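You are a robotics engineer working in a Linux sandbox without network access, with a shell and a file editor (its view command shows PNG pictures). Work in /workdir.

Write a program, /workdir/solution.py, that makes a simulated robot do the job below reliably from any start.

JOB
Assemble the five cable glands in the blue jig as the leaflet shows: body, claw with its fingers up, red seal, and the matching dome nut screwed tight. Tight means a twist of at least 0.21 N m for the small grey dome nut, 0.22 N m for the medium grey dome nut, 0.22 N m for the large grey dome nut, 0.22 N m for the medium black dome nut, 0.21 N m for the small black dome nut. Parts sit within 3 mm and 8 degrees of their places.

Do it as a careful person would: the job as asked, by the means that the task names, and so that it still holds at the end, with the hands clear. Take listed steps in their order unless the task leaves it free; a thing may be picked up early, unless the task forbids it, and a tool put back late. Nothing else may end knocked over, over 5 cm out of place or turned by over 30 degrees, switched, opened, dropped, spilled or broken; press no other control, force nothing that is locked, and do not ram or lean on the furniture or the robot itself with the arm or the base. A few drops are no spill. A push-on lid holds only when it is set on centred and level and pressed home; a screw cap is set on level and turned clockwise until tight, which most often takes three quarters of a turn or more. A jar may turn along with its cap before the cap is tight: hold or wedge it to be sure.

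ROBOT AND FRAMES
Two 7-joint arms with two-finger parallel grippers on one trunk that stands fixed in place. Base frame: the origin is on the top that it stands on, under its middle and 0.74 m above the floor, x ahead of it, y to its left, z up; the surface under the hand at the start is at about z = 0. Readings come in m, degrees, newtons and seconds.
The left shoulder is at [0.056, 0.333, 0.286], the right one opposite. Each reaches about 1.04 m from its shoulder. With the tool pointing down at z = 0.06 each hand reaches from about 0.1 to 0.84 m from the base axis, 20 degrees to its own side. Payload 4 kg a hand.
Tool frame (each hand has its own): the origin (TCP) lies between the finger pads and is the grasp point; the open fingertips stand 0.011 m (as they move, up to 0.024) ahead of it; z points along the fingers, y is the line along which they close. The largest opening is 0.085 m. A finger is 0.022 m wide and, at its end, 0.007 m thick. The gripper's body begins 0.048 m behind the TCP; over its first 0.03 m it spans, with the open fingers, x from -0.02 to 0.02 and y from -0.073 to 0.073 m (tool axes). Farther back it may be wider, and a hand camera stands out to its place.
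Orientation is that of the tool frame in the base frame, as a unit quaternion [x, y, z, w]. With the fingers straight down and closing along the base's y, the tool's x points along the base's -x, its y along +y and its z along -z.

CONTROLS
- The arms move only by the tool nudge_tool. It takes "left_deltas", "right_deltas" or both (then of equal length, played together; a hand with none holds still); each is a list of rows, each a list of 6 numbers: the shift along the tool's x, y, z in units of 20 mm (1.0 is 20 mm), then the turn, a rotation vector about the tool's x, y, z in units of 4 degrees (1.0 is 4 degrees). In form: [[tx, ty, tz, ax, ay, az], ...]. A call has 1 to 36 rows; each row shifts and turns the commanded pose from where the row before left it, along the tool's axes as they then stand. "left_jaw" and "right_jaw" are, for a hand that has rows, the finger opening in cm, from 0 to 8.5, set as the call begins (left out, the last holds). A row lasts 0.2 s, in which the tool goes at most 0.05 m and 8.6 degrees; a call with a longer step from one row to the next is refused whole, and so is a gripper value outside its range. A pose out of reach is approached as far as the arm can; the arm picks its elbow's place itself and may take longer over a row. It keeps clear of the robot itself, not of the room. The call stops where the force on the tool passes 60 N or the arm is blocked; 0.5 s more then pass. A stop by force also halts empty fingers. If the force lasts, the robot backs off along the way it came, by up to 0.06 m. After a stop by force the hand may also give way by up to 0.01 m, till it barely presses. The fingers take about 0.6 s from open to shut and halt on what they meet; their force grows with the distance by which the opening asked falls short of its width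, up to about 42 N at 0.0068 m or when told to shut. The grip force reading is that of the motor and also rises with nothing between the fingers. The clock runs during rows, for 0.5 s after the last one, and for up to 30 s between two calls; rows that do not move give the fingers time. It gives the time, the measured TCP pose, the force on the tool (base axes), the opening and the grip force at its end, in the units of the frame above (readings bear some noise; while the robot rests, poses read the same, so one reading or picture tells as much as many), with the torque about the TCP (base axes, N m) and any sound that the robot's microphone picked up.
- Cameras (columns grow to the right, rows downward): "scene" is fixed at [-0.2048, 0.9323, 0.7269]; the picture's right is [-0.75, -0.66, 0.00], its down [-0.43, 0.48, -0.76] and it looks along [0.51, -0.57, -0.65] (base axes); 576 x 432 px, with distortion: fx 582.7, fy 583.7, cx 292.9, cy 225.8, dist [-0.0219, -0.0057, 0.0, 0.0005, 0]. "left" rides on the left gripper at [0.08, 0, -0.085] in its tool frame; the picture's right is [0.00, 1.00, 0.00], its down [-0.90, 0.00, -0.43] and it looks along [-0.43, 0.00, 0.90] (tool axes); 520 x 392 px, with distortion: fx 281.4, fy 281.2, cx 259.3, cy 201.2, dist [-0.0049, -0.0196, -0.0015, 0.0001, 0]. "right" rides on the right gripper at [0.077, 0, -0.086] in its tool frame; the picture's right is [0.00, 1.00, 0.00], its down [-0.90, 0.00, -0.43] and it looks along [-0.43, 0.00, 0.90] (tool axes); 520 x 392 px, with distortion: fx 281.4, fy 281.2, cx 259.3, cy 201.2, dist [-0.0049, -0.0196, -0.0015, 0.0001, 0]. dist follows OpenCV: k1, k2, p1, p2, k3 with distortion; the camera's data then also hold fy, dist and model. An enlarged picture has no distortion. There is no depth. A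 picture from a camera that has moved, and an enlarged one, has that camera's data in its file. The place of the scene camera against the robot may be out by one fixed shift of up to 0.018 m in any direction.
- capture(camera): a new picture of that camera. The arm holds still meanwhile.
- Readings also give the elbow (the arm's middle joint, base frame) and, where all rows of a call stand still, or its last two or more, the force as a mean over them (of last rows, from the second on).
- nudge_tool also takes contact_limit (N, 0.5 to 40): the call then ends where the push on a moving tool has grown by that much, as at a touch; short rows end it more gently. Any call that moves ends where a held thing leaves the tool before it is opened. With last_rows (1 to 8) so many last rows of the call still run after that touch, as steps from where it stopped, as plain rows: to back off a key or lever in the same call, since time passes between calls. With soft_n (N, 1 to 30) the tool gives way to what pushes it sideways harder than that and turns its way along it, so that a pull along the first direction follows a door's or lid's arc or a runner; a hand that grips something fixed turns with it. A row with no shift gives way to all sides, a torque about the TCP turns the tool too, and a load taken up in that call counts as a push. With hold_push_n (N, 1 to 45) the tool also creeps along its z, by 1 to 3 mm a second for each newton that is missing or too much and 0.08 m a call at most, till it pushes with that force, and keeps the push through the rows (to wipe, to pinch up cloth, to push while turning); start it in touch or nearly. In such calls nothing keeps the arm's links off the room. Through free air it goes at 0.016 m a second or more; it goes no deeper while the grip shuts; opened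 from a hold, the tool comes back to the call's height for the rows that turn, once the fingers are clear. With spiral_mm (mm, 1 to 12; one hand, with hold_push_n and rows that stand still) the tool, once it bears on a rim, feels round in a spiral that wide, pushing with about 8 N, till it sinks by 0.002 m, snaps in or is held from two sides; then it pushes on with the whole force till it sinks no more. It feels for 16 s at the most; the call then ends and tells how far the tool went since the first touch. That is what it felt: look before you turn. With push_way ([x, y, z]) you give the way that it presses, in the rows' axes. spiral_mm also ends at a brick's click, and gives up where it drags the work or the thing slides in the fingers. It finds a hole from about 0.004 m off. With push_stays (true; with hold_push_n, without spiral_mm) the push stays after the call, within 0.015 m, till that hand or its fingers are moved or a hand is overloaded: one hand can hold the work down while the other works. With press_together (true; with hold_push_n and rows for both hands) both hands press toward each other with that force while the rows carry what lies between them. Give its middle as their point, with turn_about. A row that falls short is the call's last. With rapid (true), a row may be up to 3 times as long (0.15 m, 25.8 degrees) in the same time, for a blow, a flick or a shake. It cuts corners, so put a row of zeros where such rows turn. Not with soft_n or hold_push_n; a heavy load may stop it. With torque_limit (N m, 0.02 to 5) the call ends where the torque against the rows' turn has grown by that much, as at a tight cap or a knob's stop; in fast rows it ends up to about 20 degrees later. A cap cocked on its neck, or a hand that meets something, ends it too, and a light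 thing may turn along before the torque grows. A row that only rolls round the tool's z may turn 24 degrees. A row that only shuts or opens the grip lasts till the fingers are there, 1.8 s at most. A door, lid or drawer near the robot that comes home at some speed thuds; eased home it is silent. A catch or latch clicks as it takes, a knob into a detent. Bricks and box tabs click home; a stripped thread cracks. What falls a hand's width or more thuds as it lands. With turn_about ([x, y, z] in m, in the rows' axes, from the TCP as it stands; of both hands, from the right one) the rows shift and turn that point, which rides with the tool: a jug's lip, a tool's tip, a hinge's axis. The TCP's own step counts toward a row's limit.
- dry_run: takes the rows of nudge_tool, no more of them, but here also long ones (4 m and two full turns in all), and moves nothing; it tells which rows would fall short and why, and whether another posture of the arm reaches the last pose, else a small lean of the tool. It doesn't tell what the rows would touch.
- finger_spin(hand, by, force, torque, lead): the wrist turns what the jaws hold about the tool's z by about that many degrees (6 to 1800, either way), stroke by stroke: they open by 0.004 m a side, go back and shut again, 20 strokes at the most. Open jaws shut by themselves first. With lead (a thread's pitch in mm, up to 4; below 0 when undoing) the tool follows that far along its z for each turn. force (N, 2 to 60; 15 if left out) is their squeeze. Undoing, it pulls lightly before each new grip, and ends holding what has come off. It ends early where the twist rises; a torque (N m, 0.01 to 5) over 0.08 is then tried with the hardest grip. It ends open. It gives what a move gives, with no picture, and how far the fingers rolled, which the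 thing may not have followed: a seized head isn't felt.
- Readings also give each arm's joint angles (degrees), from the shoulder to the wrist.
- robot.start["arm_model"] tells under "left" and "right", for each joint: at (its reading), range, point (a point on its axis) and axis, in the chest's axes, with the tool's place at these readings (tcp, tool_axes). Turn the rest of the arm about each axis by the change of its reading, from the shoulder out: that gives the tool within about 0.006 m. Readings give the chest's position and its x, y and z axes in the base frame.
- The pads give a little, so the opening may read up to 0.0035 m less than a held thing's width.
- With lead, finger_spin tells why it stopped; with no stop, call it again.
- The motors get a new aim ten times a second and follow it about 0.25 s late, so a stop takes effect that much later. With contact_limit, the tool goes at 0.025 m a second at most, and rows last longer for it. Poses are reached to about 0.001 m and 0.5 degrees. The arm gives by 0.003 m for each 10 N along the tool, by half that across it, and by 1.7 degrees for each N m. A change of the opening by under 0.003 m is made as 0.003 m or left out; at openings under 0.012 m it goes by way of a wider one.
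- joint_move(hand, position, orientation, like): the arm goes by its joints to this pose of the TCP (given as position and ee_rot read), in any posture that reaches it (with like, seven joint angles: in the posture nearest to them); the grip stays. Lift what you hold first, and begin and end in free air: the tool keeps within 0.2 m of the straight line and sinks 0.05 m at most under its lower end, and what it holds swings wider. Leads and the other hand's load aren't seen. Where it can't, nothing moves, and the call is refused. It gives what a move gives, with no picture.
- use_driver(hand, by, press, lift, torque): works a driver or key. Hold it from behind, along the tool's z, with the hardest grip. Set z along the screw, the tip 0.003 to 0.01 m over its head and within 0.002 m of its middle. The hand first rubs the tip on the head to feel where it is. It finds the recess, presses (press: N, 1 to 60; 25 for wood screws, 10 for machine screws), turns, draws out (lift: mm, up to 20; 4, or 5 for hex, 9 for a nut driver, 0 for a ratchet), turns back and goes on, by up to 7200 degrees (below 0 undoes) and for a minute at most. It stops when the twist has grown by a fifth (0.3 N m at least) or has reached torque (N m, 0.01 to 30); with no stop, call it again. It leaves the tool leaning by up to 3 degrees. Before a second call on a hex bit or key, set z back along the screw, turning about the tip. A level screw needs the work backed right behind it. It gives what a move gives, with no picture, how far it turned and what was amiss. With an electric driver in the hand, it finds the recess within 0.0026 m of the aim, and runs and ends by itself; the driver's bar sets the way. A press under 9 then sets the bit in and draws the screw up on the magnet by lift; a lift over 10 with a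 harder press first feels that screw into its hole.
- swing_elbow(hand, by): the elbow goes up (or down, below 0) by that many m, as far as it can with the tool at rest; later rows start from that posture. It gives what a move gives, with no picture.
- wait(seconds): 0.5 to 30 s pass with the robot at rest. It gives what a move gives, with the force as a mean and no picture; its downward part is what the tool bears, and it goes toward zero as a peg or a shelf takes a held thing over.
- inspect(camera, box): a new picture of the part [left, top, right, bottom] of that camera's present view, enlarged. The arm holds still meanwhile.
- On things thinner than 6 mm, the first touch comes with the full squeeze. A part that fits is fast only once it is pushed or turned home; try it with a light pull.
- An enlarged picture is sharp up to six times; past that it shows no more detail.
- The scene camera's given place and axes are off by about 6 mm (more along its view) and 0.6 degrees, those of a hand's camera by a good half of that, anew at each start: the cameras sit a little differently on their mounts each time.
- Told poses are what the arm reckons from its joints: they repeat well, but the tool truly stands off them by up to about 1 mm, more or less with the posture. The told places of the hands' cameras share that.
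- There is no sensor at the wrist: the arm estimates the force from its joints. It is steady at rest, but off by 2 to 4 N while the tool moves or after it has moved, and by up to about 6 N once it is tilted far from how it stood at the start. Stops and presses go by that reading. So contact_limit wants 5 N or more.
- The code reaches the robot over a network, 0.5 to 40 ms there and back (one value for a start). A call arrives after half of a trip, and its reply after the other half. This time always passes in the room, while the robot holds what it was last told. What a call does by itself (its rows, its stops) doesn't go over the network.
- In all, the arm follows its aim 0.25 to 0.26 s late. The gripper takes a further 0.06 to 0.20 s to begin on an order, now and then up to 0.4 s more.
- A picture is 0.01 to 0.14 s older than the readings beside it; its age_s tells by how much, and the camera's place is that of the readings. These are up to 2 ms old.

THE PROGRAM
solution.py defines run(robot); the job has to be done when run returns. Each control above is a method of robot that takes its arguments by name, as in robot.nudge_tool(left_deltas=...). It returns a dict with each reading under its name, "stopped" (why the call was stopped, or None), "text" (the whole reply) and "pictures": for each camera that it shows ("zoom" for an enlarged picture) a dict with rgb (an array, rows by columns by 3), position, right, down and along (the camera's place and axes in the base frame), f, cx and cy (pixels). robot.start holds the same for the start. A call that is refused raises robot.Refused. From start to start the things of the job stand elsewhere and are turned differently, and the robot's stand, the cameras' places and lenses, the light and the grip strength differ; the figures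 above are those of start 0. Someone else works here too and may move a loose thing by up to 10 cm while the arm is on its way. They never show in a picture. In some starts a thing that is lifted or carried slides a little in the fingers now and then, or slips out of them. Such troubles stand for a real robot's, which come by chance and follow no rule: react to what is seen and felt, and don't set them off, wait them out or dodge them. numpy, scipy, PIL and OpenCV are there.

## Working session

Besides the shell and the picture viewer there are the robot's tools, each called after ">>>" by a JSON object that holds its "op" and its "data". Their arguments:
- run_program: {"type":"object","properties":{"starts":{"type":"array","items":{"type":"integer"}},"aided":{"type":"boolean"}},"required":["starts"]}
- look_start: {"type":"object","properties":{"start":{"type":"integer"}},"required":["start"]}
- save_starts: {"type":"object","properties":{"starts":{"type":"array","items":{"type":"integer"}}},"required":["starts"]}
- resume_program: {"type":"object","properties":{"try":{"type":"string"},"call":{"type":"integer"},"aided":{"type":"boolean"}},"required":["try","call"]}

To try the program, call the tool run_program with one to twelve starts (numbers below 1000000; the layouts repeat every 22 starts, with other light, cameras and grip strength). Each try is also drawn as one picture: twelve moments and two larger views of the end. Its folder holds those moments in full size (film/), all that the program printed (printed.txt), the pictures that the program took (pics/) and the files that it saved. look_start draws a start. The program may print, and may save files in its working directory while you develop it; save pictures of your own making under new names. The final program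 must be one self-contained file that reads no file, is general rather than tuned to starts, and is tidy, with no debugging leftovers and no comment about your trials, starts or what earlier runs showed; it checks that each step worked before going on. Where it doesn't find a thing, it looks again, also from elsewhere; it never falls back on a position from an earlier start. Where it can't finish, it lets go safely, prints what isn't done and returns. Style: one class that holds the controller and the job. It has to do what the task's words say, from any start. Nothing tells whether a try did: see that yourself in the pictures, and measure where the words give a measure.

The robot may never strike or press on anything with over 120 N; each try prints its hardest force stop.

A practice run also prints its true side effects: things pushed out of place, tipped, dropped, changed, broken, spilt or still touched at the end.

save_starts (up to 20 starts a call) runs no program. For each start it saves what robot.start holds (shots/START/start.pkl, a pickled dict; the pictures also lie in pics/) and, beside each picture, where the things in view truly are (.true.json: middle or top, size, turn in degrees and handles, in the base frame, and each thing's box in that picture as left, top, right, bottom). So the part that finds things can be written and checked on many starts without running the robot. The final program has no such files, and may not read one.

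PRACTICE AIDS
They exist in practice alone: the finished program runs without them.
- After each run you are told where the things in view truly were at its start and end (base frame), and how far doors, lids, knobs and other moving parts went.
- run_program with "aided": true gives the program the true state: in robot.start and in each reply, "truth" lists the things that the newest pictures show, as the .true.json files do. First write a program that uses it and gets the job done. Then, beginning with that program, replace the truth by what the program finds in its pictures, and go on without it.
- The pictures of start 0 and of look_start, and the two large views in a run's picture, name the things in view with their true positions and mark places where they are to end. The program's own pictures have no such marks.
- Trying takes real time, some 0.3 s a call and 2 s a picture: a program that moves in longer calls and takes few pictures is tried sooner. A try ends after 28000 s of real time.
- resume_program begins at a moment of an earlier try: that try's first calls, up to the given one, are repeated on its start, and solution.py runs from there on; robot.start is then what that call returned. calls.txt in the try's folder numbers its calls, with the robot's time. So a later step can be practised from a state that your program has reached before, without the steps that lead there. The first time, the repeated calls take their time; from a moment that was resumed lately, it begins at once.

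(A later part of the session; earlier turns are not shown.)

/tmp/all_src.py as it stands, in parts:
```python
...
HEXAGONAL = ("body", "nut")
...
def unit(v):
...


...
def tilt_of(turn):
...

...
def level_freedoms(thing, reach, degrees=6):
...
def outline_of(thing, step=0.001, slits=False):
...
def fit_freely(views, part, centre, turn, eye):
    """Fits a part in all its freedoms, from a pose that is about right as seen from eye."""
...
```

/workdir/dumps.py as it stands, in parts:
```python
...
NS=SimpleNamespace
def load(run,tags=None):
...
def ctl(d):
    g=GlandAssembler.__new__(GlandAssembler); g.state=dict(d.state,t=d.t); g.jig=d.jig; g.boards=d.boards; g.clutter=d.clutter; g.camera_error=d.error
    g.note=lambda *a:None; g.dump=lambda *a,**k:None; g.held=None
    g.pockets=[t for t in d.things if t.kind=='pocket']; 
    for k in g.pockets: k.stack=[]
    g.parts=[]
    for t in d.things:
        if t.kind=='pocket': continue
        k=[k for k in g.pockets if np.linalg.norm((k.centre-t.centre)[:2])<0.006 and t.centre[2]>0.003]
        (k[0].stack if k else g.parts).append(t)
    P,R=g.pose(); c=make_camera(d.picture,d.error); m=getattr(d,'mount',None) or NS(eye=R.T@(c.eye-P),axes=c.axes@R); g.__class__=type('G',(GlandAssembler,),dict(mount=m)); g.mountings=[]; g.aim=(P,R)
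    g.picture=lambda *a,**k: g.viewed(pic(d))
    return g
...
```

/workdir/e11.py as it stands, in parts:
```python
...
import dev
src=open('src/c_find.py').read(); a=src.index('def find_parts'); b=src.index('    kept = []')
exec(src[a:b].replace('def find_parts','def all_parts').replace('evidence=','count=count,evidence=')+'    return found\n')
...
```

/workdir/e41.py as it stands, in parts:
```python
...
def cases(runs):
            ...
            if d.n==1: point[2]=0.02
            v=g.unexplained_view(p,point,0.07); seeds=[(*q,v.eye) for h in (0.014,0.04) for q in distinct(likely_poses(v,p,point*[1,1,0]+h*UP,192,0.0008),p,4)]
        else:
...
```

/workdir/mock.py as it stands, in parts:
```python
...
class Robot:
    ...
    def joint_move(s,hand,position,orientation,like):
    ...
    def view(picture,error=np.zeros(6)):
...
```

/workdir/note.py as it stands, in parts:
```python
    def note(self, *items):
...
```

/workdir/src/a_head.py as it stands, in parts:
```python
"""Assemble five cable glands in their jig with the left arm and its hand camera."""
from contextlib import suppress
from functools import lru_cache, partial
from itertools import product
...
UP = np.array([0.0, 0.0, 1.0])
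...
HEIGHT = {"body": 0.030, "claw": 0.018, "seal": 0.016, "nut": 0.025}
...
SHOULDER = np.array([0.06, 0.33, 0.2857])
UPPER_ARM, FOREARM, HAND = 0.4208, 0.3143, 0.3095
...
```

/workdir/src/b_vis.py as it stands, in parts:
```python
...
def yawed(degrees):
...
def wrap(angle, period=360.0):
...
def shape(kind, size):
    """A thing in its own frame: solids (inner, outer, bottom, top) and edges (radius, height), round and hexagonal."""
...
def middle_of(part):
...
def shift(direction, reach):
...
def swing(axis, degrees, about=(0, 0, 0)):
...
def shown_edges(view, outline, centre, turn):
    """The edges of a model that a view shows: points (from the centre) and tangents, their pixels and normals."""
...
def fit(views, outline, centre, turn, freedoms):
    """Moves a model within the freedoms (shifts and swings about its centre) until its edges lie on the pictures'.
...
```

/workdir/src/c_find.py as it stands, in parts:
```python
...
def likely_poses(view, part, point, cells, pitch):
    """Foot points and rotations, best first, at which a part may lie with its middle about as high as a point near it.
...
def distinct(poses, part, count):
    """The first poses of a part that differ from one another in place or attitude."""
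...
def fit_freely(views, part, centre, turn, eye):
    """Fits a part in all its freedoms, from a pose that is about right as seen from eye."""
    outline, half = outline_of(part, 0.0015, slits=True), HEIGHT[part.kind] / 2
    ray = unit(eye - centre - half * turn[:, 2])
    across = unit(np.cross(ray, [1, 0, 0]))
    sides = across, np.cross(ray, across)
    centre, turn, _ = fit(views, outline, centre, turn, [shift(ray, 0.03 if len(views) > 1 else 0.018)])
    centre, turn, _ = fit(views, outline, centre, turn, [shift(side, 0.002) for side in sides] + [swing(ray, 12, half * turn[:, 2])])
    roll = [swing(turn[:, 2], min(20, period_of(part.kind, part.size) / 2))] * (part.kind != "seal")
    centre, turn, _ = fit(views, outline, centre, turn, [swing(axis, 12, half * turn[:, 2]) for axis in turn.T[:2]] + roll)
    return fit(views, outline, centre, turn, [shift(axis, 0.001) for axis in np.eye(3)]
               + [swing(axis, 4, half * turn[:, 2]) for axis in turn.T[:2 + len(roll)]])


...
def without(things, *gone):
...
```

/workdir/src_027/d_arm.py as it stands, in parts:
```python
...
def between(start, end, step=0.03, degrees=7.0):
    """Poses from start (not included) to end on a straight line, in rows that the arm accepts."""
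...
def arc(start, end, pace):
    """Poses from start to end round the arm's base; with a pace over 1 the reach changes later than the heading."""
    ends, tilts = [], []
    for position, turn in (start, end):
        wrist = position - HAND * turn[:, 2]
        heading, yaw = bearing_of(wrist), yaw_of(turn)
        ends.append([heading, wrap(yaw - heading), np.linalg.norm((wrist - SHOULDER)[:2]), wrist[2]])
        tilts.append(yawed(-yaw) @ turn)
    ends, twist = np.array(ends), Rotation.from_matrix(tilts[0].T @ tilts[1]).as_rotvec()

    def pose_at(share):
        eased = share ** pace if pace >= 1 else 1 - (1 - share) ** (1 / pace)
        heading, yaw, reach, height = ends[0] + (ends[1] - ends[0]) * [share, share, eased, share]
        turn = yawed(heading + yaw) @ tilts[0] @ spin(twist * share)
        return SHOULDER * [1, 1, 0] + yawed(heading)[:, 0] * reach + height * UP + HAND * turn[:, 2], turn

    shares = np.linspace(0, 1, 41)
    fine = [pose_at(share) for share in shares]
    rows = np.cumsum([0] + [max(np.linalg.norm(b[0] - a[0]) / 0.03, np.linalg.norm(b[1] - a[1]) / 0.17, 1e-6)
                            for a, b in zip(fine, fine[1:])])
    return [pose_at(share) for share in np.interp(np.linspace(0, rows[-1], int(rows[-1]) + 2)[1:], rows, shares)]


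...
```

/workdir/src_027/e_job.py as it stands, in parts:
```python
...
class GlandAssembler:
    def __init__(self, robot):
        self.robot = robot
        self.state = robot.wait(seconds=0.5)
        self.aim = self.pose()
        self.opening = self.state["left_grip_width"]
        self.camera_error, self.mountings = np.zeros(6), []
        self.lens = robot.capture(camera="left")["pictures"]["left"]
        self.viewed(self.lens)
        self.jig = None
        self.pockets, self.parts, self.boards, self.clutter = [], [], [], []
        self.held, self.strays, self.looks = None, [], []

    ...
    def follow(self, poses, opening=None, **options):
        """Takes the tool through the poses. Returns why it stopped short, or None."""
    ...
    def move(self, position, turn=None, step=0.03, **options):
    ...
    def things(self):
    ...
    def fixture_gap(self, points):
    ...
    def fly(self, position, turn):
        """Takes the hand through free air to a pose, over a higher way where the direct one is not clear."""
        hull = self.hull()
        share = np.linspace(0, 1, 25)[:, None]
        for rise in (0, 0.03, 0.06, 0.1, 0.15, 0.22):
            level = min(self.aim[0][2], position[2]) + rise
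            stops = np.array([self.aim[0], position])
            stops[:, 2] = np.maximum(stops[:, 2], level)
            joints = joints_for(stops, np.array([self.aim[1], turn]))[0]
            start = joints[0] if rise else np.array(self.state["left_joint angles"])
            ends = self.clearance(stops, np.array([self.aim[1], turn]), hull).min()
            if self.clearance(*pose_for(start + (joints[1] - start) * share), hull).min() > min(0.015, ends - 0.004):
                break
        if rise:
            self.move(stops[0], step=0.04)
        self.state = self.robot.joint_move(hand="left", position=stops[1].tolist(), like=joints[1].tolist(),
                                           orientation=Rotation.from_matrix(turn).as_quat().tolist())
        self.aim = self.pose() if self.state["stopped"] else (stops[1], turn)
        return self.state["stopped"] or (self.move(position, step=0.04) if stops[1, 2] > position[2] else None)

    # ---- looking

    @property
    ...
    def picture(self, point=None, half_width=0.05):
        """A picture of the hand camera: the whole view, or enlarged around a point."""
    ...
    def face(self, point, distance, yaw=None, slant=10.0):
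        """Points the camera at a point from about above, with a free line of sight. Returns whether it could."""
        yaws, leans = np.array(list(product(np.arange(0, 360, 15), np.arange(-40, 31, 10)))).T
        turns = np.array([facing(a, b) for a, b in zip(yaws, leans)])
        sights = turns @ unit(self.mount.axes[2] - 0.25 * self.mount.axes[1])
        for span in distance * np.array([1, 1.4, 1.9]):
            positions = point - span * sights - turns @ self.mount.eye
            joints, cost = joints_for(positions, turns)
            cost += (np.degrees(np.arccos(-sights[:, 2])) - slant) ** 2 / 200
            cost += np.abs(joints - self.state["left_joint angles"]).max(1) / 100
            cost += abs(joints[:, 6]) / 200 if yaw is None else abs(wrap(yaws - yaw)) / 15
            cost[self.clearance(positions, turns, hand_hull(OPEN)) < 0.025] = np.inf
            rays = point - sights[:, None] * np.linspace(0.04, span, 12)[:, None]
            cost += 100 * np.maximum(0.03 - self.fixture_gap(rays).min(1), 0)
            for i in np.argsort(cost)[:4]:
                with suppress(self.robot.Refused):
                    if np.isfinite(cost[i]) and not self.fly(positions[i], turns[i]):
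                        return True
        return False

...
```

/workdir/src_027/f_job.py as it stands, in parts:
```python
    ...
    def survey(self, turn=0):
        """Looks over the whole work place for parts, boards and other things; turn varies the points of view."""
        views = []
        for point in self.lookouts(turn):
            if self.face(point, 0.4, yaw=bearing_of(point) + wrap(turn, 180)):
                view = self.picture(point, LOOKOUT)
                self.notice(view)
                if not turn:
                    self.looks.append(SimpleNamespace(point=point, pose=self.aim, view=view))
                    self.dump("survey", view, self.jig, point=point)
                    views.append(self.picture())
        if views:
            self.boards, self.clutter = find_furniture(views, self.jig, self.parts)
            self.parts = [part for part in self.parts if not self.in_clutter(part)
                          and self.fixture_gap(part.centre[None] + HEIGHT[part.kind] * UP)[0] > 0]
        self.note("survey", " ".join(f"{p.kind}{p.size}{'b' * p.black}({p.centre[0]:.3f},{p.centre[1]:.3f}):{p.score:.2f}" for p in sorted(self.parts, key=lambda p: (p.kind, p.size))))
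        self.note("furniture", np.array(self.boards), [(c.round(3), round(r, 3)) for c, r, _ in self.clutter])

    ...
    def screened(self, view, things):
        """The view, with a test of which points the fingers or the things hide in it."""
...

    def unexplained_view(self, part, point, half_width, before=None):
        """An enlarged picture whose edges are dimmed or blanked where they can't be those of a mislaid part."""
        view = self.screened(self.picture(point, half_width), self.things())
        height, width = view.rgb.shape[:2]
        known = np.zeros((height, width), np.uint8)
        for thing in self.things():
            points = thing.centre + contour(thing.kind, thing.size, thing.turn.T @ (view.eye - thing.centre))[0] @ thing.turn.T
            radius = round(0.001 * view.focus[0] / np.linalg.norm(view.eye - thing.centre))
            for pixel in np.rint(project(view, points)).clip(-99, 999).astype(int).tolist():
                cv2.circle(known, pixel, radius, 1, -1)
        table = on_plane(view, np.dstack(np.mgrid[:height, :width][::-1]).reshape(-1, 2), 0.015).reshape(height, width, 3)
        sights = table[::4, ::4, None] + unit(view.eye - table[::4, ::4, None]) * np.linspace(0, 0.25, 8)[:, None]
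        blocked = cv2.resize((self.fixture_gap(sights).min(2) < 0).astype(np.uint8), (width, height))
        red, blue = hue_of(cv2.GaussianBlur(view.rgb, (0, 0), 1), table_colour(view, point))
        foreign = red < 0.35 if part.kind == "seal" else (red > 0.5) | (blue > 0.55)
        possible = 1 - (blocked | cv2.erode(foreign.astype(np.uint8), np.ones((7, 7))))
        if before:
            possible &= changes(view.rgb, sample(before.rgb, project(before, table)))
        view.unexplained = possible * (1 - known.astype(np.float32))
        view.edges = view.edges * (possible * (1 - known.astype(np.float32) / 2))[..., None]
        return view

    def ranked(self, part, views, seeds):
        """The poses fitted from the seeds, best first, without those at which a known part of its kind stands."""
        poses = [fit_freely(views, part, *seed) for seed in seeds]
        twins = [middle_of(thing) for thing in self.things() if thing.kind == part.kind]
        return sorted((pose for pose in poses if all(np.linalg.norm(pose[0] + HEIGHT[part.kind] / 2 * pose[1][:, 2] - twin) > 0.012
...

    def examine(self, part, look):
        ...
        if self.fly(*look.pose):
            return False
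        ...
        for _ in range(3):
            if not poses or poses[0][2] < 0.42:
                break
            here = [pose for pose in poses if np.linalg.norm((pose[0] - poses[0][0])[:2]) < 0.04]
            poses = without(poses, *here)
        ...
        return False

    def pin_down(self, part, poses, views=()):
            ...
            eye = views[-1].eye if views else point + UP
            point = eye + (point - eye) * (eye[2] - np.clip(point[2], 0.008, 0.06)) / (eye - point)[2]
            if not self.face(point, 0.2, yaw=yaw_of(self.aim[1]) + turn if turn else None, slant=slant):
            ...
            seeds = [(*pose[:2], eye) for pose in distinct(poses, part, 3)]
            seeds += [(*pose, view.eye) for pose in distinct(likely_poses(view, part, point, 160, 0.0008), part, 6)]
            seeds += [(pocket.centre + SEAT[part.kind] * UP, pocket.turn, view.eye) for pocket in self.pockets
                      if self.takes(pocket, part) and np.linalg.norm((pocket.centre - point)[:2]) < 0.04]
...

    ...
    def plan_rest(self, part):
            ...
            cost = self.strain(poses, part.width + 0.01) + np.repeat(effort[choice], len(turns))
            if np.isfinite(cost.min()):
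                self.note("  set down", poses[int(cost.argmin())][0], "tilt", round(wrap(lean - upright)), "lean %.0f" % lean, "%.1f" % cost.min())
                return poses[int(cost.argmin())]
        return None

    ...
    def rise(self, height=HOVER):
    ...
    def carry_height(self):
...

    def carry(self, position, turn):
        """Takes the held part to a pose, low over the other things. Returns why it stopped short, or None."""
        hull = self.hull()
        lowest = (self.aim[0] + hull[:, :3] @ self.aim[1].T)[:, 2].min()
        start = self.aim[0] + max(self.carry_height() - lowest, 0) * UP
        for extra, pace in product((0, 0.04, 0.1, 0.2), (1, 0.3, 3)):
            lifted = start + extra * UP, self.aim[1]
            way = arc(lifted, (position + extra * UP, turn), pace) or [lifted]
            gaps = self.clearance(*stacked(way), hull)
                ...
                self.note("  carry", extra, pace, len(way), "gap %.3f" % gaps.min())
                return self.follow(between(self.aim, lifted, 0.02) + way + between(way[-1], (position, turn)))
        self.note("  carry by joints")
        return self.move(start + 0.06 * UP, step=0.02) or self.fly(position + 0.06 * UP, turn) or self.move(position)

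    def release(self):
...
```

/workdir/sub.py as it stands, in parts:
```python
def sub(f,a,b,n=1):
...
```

```bash
cd /workdir; python3 - <<'E'
from sub import sub
e='src/e_job.py'; f='src/f_job.py'; b='src/b_vis.py'; c='src/c_find.py'; d='src/d_arm.py'
sub(d,'np.linalg.norm((wrist - SHOULDER)[:2]), wrist[2]])','np.linalg.norm((wrist - SHOULDER)[:2]), position[2]])')
sub(d,'return SHOULDER * [1, 1, 0] + yawed(heading)[:, 0] * reach + height * UP + HAND * turn[:, 2], turn','return (SHOULDER + yawed(heading)[:, 0] * reach + HAND * turn[:, 2]) * [1, 1, 0] + height * UP, turn')
sub(f,'''    def carry(self, position, turn):
        """Takes the held part to a pose, low over the other things. Returns why it stopped short, or None."""
        hull = self.hull()
        lowest = (self.aim[0] + hull[:, :3] @ self.aim[1].T)[:, 2].min()
        start = self.aim[0] + max(self.carry_height() - lowest, 0) * UP
        for extra, pace in product((0, 0.04, 0.1, 0.2), (1, 0.3, 3)):
            lifted = start + extra * UP, self.aim[1]
''','''    def route(self, position, turn):
        """Poses that take the held part to a pose, low over the other things, or None."""
        hull = self.hull()
        lowest = (self.aim[0] + hull[:, :3] @ self.aim[1].T)[:, 2].min()
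        start = self.aim[0] + max(self.carry_height() - lowest, 0) * UP
        for extra, pace in product((0, 0.015, 0.04, 0.1, 0.2), (1, 0.3, 3)):
            lifted = start + extra * UP, self.aim[1]
''')
sub(f,'''                return self.follow(between(self.aim, lifted, 0.02) + way + between(way[-1], (position, turn)))
        self.note("  carry by joints")
        return self.move(start + 0.06 * UP, step=0.02) or self.fly(position + 0.06 * UP, turn) or self.move(position)
''','''                return between(self.aim, lifted, 0.02) + way + between(way[-1], (position, turn))
        return None

    def carry(self, position, turn):
        """Takes the held part to a pose. Returns why it stopped short, or None."""
        way = self.route(position, turn)
        if way is None:
            self.note("  carry by joints")
            return self.rise() or self.fly(position + 0.06 * UP, turn) or self.move(position)
        return self.follow(way)
''')
sub(f,'''            if np.isfinite(cost.min()):
                self.note("  set down", poses[int(cost.argmin())][0], "tilt", round(wrap(lean - upright)), "lean %.0f" % lean, "%.1f" % cost.min())
                return poses[int(cost.argmin())]
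''','''            for i in np.argsort(cost)[:6]:
                if np.isfinite(cost[i]) and self.route(poses[i][0] + self.carry_height() * UP, poses[i][1]) is not None:
                    self.note("  set down", poses[i][0], "tilt", round(wrap(lean - upright)), "lean %.0f" % lean, "%.1f" % cost[i])
                    return poses[i]
''')
# refusals
sub(e,'''        self.state = self.robot.joint_move(hand="left", position=stops[1].tolist(), like=joints[1].tolist(),
                                           orientation=Rotation.from_matrix(turn).as_quat().tolist())
''','''        try:
            self.state = self.robot.joint_move(hand="left", position=stops[1].tolist(), like=joints[1].tolist(),
                                               orientation=Rotation.from_matrix(turn).as_quat().tolist())
        except self.robot.Refused as refusal:
            self.note("  refused", str(refusal), stops[1], joints[1])
            return str(refusal)
''')
sub(e,'''                with suppress(self.robot.Refused):
                    if np.isfinite(cost[i]) and not self.fly(positions[i], turns[i]):
                        return True
''','''                if np.isfinite(cost[i]) and not self.fly(positions[i], turns[i]):
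                    return True
''')
sub('src/a_head.py','from contextlib import suppress\n','')
# familiar
sub(f,'''    def unexplained_view(self,''','''    def familiar(self):
        """The known things, without loose ones that have turned up since the first survey: those may be mislaid parts."""
        return without(self.things(), *(part for part in self.parts if all(
            np.linalg.norm(part.centre - place) > 0.008 for place in self.first_places)))

    def unexplained_view(self,''')
sub(f,'''        view = self.screened(self.picture(point, half_width), self.things())
        height, width = view.rgb.shape[:2]
        known = np.zeros((height, width), np.uint8)
        for thing in self.things():''','''        view = self.screened(self.picture(point, half_width), self.familiar())
        height, width = view.rgb.shape[:2]
        known = np.zeros((height, width), np.uint8)
        for thing in self.familiar():''')
sub(f,'twins = [middle_of(thing) for thing in self.things() if','twins = [middle_of(thing) for thing in self.familiar() if')
sub(f,'''                          and self.fixture_gap(part.centre[None] + HEIGHT[part.kind] * UP)[0] > 0]
''','''                          and self.fixture_gap(part.centre[None] + HEIGHT[part.kind] * UP)[0] > 0]
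            self.first_places = [part.centre for part in self.parts]
''')
sub(e,'self.held, self.strays, self.looks = None, [], []','self.held, self.strays, self.looks, self.first_places = None, [], [], []')
sub(f,'(self.fixture_gap(sights).min(2) < 0)','(self.fixture_gap(sights).min(2) < -0.006)')
sub(f,'''            seeds += [(*pose, view.eye) for pose in distinct(likely_poses(view, part, point, 160, 0.0008), part, 6)]
''','''            seeds += [(*pose, view.eye) for height in (0.014, 0.04)
                      for pose in distinct(likely_poses(view, part, point * [1, 1, 0] + height * UP, 192, 0.0008), part, 8)]
''')
sub(f,'''            if not poses or poses[0][2] < 0.42:
                return False
        centre, turn, score = max(''','''            if not poses or poses[0][2] < 0.38:
                return False
        centre, turn, score = max(''')
sub(f,'np.clip(point[2], 0.008, 0.06)','np.clip(point[2], 0.008, 0.06 if views else 0.03)')
sub(c,'''    return fit(views, outline, centre, turn, [shift(axis, 0.001) for axis in np.eye(3)]
               + [swing(axis, 4, half * turn[:, 2]) for axis in turn.T[:2 + len(roll)]])
''','''    centre, turn, score = fit(views, outline, centre, turn, [shift(axis, 0.001) for axis in np.eye(3)]
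                              + [swing(axis, 4, half * turn[:, 2]) for axis in turn.T[:2 + len(roll)]])
    shown = len(shown_edges(views[-1], outline, centre, turn)[0]) / max(len(outline(turn.T @ (views[-1].eye - centre))[0]), 1)
    return centre, turn, score * min(shown / 0.5, 1)
''')
sub('dumps.py','g.mountings=[];','g.mountings=[]; g.first_places=[t.centre for t in d.things if t.kind!="pocket"];')
sub('e41.py','192,0.0008),p,4)','192,0.0008),p,8)')
E
time ./b41.sh /tmp/r2.txt; awk '$8<0.45||$8<$10' /tmp/r2.txt
```

```text
229 good>0.42 219 top 218 bad>0.42 15 mean good 0.716157 mean bad 0.100044 time 2.72969
026 26  664 body 2 - good 0.34 bad 0.00 tilt 170 z 0.015 dz 12 3.8
026 26 1072 body 0 b good 0.00 bad 0.34 tilt -1 z 0.016 dz 0 2.6
026 26 1378 claw 1 - good 0.40 bad 0.00 tilt 36 z 0.009 dz 5 2.7
026 26 2066 claw 0 - good 0.40 bad 0.06 tilt 71 z 0.010 dz 1 2.8
026 27  857 body 0 b good 0.00 bad 0.41 tilt -1 z 0.016 dz 0 3.3
026 27 1077 body 0 b good 0.00 bad 0.46 tilt -1 z 0.016 dz 0 3.3
026 28  602 body 2 - good 0.34 bad 0.00 tilt 162 z 0.015 dz 17 4.3
026 28  611 body 2 - good 0.32 bad 0.00 tilt 160 z 0.015 dz 24 3.2
026 28  824 body 1 b good 0.43 bad 0.00 tilt 172 z 0.015 dz -1 3.2
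026 28 1389 body 1 b good 0.33 bad 0.00 tilt 99 z 0.021 dz -3 3.5
027 31  117 body 2 - good 0.42 bad 0.25 tilt 77 z 0.025 dz -14 4.2
027 31  494 claw 2 - good 0.53 bad 0.55 tilt 7 z 0.045 dz -3 3.9
027 31  528 claw 2 - good 0.43 bad 0.00 tilt 163 z 0.009 dz 3 3.0
real	5m20.452s
user	10m16.677s
sys	0m3.283s
```

```bash
cd /workdir; cat > e44.py <<'E'
from dumps import *
import collections
old={}; exec(compile(''.join(open(f).read() for f in sorted(glob.glob('/workdir/src_026/[a-c]_*.py'))),'old','exec'),old)
A=collections.defaultdict(list)
for run in sys.argv[1:]:
    for d in load(run,('refine','seated','grip')):
        p=NS(**d.part)
        if p.kind not in HEXAGONAL or tilt_of(p.turn)>5: continue
        g=ctl(d); v=g.screened(g.picture(),[t for t in d.things if np.linalg.norm(t.centre-p.centre)>0.003 or t.kind!=p.kind])
        a=old['fit']([v],old['outline_of'](p),p.centre,p.turn,level_freedoms(p,0.002)); b=fit([v],outline_of(p),p.centre,p.turn,level_freedoms(p,0.002))
        A[p.kind,d.tag].append((a[2],b[2],np.linalg.norm(a[0]-b[0])*1000))
for k in sorted(A): a=np.array(A[k]); print(k,len(a),'old',np.quantile(a[:,0],[0,.1,.5]).round(2),'new',np.quantile(a[:,1],[0,.1,.5]).round(2),'shift',np.quantile(a[:,2],[.5,.9,1]).round(2))
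E
cat > e45.py <<'E'
from dumps import *
C=pickle.load(open('/tmp/cases.pkl','rb'))
d=min((d for d in C if d.run=='026_start26'),key=lambda d:abs(d.t-1072)); g=ctl(d); p=NS(**d.part); v=g.unexplained_view(p,d.point,0.07)
c,r,s=d.best[0]; print(c,tilt_of(r),s, 'slant',np.degrees(np.arccos((r.T@unit(v.eye-c))[2])))
L=likely_poses(v,p,d.point*[1,1,0]+0.014*UP,192,0.0008)
for i,q in enumerate(L):
    if np.linalg.norm(q[0]+0.015*q[1][:,2]-d.c)<0.008: print(i,q[0].round(3),np.degrees(np.arccos(q[1][:,2]@r[:,2])).round(),fit_freely([v],p,*q,v.eye)[2])
    if i>150: break
print([(q[0].round(3).tolist(),round(tilt_of(q[1]))) for q in distinct(L,p,14)])
E
python3 e44.py 027_start27 027_start31 026_start26 026_start27 & python3 e45.py | head -20; wait
```

```text
[0.43745442 0.29185302 0.02113445] 105.65031143562939 0.5880271011245704 slant 69.89442395912359
103 [0.44  0.29  0.018] 5.0 0.6647341343197772
147 [0.441 0.292 0.018] 5.0 0.566356288547487
151 [0.44  0.291 0.018] 5.0 0.6324245446779331
[([0.459, 0.256, 0.004], 47), ([0.446, 0.273, 0.023], 128), ([0.448, 0.256, 0.001], 34), ([0.452, 0.272, 0.027], 147), ([0.448, 0.246, 0.007], 62), ([0.456, 0.266, -0.001], 10), ([0.45, 0.267, 0.029], 170), ([0.446, 0.278, 0.008], 68), ([0.437, 0.261, 0.001], 26), ([0.441, 0.345, 0.001], 27), ([0.466, 0.259, 0.009], 70), ([0.44, 0.268, 0.019], 110), ([0.443, 0.268, 0.025], 136), ([0.44, 0.29, 0.018], 105)]
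('body', 'grip') 31 old [0.51 0.56 0.64] new [0.52 0.57 0.65] shift [0.   0.01 0.07]
('body', 'refine') 93 old [0.54 0.66 0.75] new [0.54 0.67 0.75] shift [0. 0. 0.]
('body', 'seated') 26 old [0.42 0.72 0.76] new [0.42 0.72 0.76] shift [0.   0.   0.01]
('nut', 'grip') 21 old [0.61 0.63 0.71] new [0.6  0.64 0.72] shift [0.01 0.02 0.09]
('nut', 'refine') 19 old [0.77 0.79 0.93] new [0.76 0.8  0.93] shift [0.01 0.09 0.12]
('nut', 'seated') 11 old [0.78 0.8  0.82] new [0.8  0.81 0.83] shift [0.01 0.01 0.02]
```

```bash
cd /workdir; ls; wc -l src/*; cat build.sh; cat src/a_head.py
```

```text
b41.sh
base.py
build.sh
cam4.npy
dev.py
dumps.py
e1.py
e10.py
e11.py
e12.py
e13.py
e14.py
e15.py
e16.py
e17.py
e18.py
e19.py
e2.py
e20.py
e21.py
e22.py
e23.py
e24.py
e25.py
e26.py
e27.py
e28.py
e29.py
e3.py
e30.py
e31.py
e32.py
e33.py
e34.py
e35.py
e36.py
e37.py
e38.py
e39.py
e4.py
e40.py
e41.py
e42.py
e43.py
e44.py
e45.py
e5.py
e6.py
e7.py
e8.py
e9.py
ev.py
exp.py
jigs.json
lg.py
mock.py
mont.py
note.py
pairs.py
pics
pl.py
reach.py
reach2.py
runs
scenecams.pkl
shots
sm.sh
solution.py
src
src_020
src_021
src_022
src_024
src_026
src_027
start0
sub.py
t1.py
t2.py
t3.py
t4.py
t5.py
t6.py
t7.py
t8.py
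t9.py
vis.py
x1.py
x2.py
   61 src/a_head.py
  350 src/b_vis.py
  261 src/c_find.py
  150 src/d_arm.py
  228 src/e_job.py
  648 src/f_job.py
 1698 total
#!/bin/sh
cd /workdir; cat src/[a-f]_*.py note.py ${1:-exp.py} > solution.py; python3 -c "import ast;ast.parse(open('solution.py').read())"
"""Assemble five cable glands in their jig with the left arm and its hand camera."""
from functools import lru_cache, partial
from itertools import product
from types import SimpleNamespace

import cv2
import numpy as np
from scipy.fft import fft2, ifft2
from scipy.optimize import least_squares
from scipy.spatial import cKDTree
from scipy.spatial.transform import Rotation

UP = np.array([0.0, 0.0, 1.0])

# Part dimensions in m, for the small, medium and large size.
ACROSS_FLATS = (0.033, 0.042, 0.052)
NECK = (0.013, 0.0175, 0.02225)
STUB = (0.0125, 0.016, 0.020)
BORE = (0.0105, 0.015, 0.01975)
RING = (0.010, 0.0145, 0.0195)
HOLE = (0.0051, 0.0078, 0.0109)
RECESS = (0.0039, 0.0067, 0.0097)
CLAW_FINGERS = (11, 17, 23)
COLLAR, SLIT = 0.0068, 0.0012
DOME = 0.005
RIM = 0.022
HEIGHT = {"body": 0.030, "claw": 0.018, "seal": 0.016, "nut": 0.025}
KINDS = ("body", "claw", "seal", "nut")
HEXAGONAL = ("body", "nut")

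# The round in which a gland with so many parts is served. Open glands are sealed from large to small.
ROUND = (0, 1, 1, 2, 0)

# Height of each part's foot in the jig (the nut's as it is set on), and the height at which it meets what takes it.
SEAT = {"body": 0.006, "claw": 0.026, "seal": 0.032, "nut": 0.033}
MOUTH = {"body": 0.0128, "claw": 0.035, "seal": 0.042, "nut": 0.0375}

# How a part is gripped: height of the fingertips over its foot, squeeze, and height over its seat where it is let go.
TIP = {"body": 0.0185, "claw": 0.008, "seal": 0.0098, "nut": 0.004}
SQUEEZE = {"body": 0.006, "claw": 0.0045, "seal": 0.006, "nut": 0.008}
DROP = {"body": 0.002, "claw": 0.0035, "seal": 0.0035, "nut": 0.001}

# The nut's thread: pitch in m, turn from set on to tight in degrees, and the twist in N m at which turning ends.
PITCH, TRAVEL, TWIST = 0.0015, 1450, 0.45

# The jig's pockets from the grey end on: size, whether the gland is black, offset along the row.
POCKETS = ((0, False, 0.153), (1, False, 0.0785), (2, False, 0.0), (1, True, -0.0785), (0, True, -0.153))

# The left arm.
SHOULDER = np.array([0.06, 0.33, 0.2857])
UPPER_ARM, FOREARM, HAND = 0.4208, 0.3143, 0.3095
OPEN = 0.085
HOVER = 0.045
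TOUCH = 8
FIRM = 8
CLEAR_OF_FINGERS = 0.12
LOOKOUT = 0.19
TRIES = 24

# The boards that carry the leaflets.
BOARD_SLOPE, BOARD_DEPTH, BOARD_HEIGHT = np.radians(60), 0.2, 0.27
```

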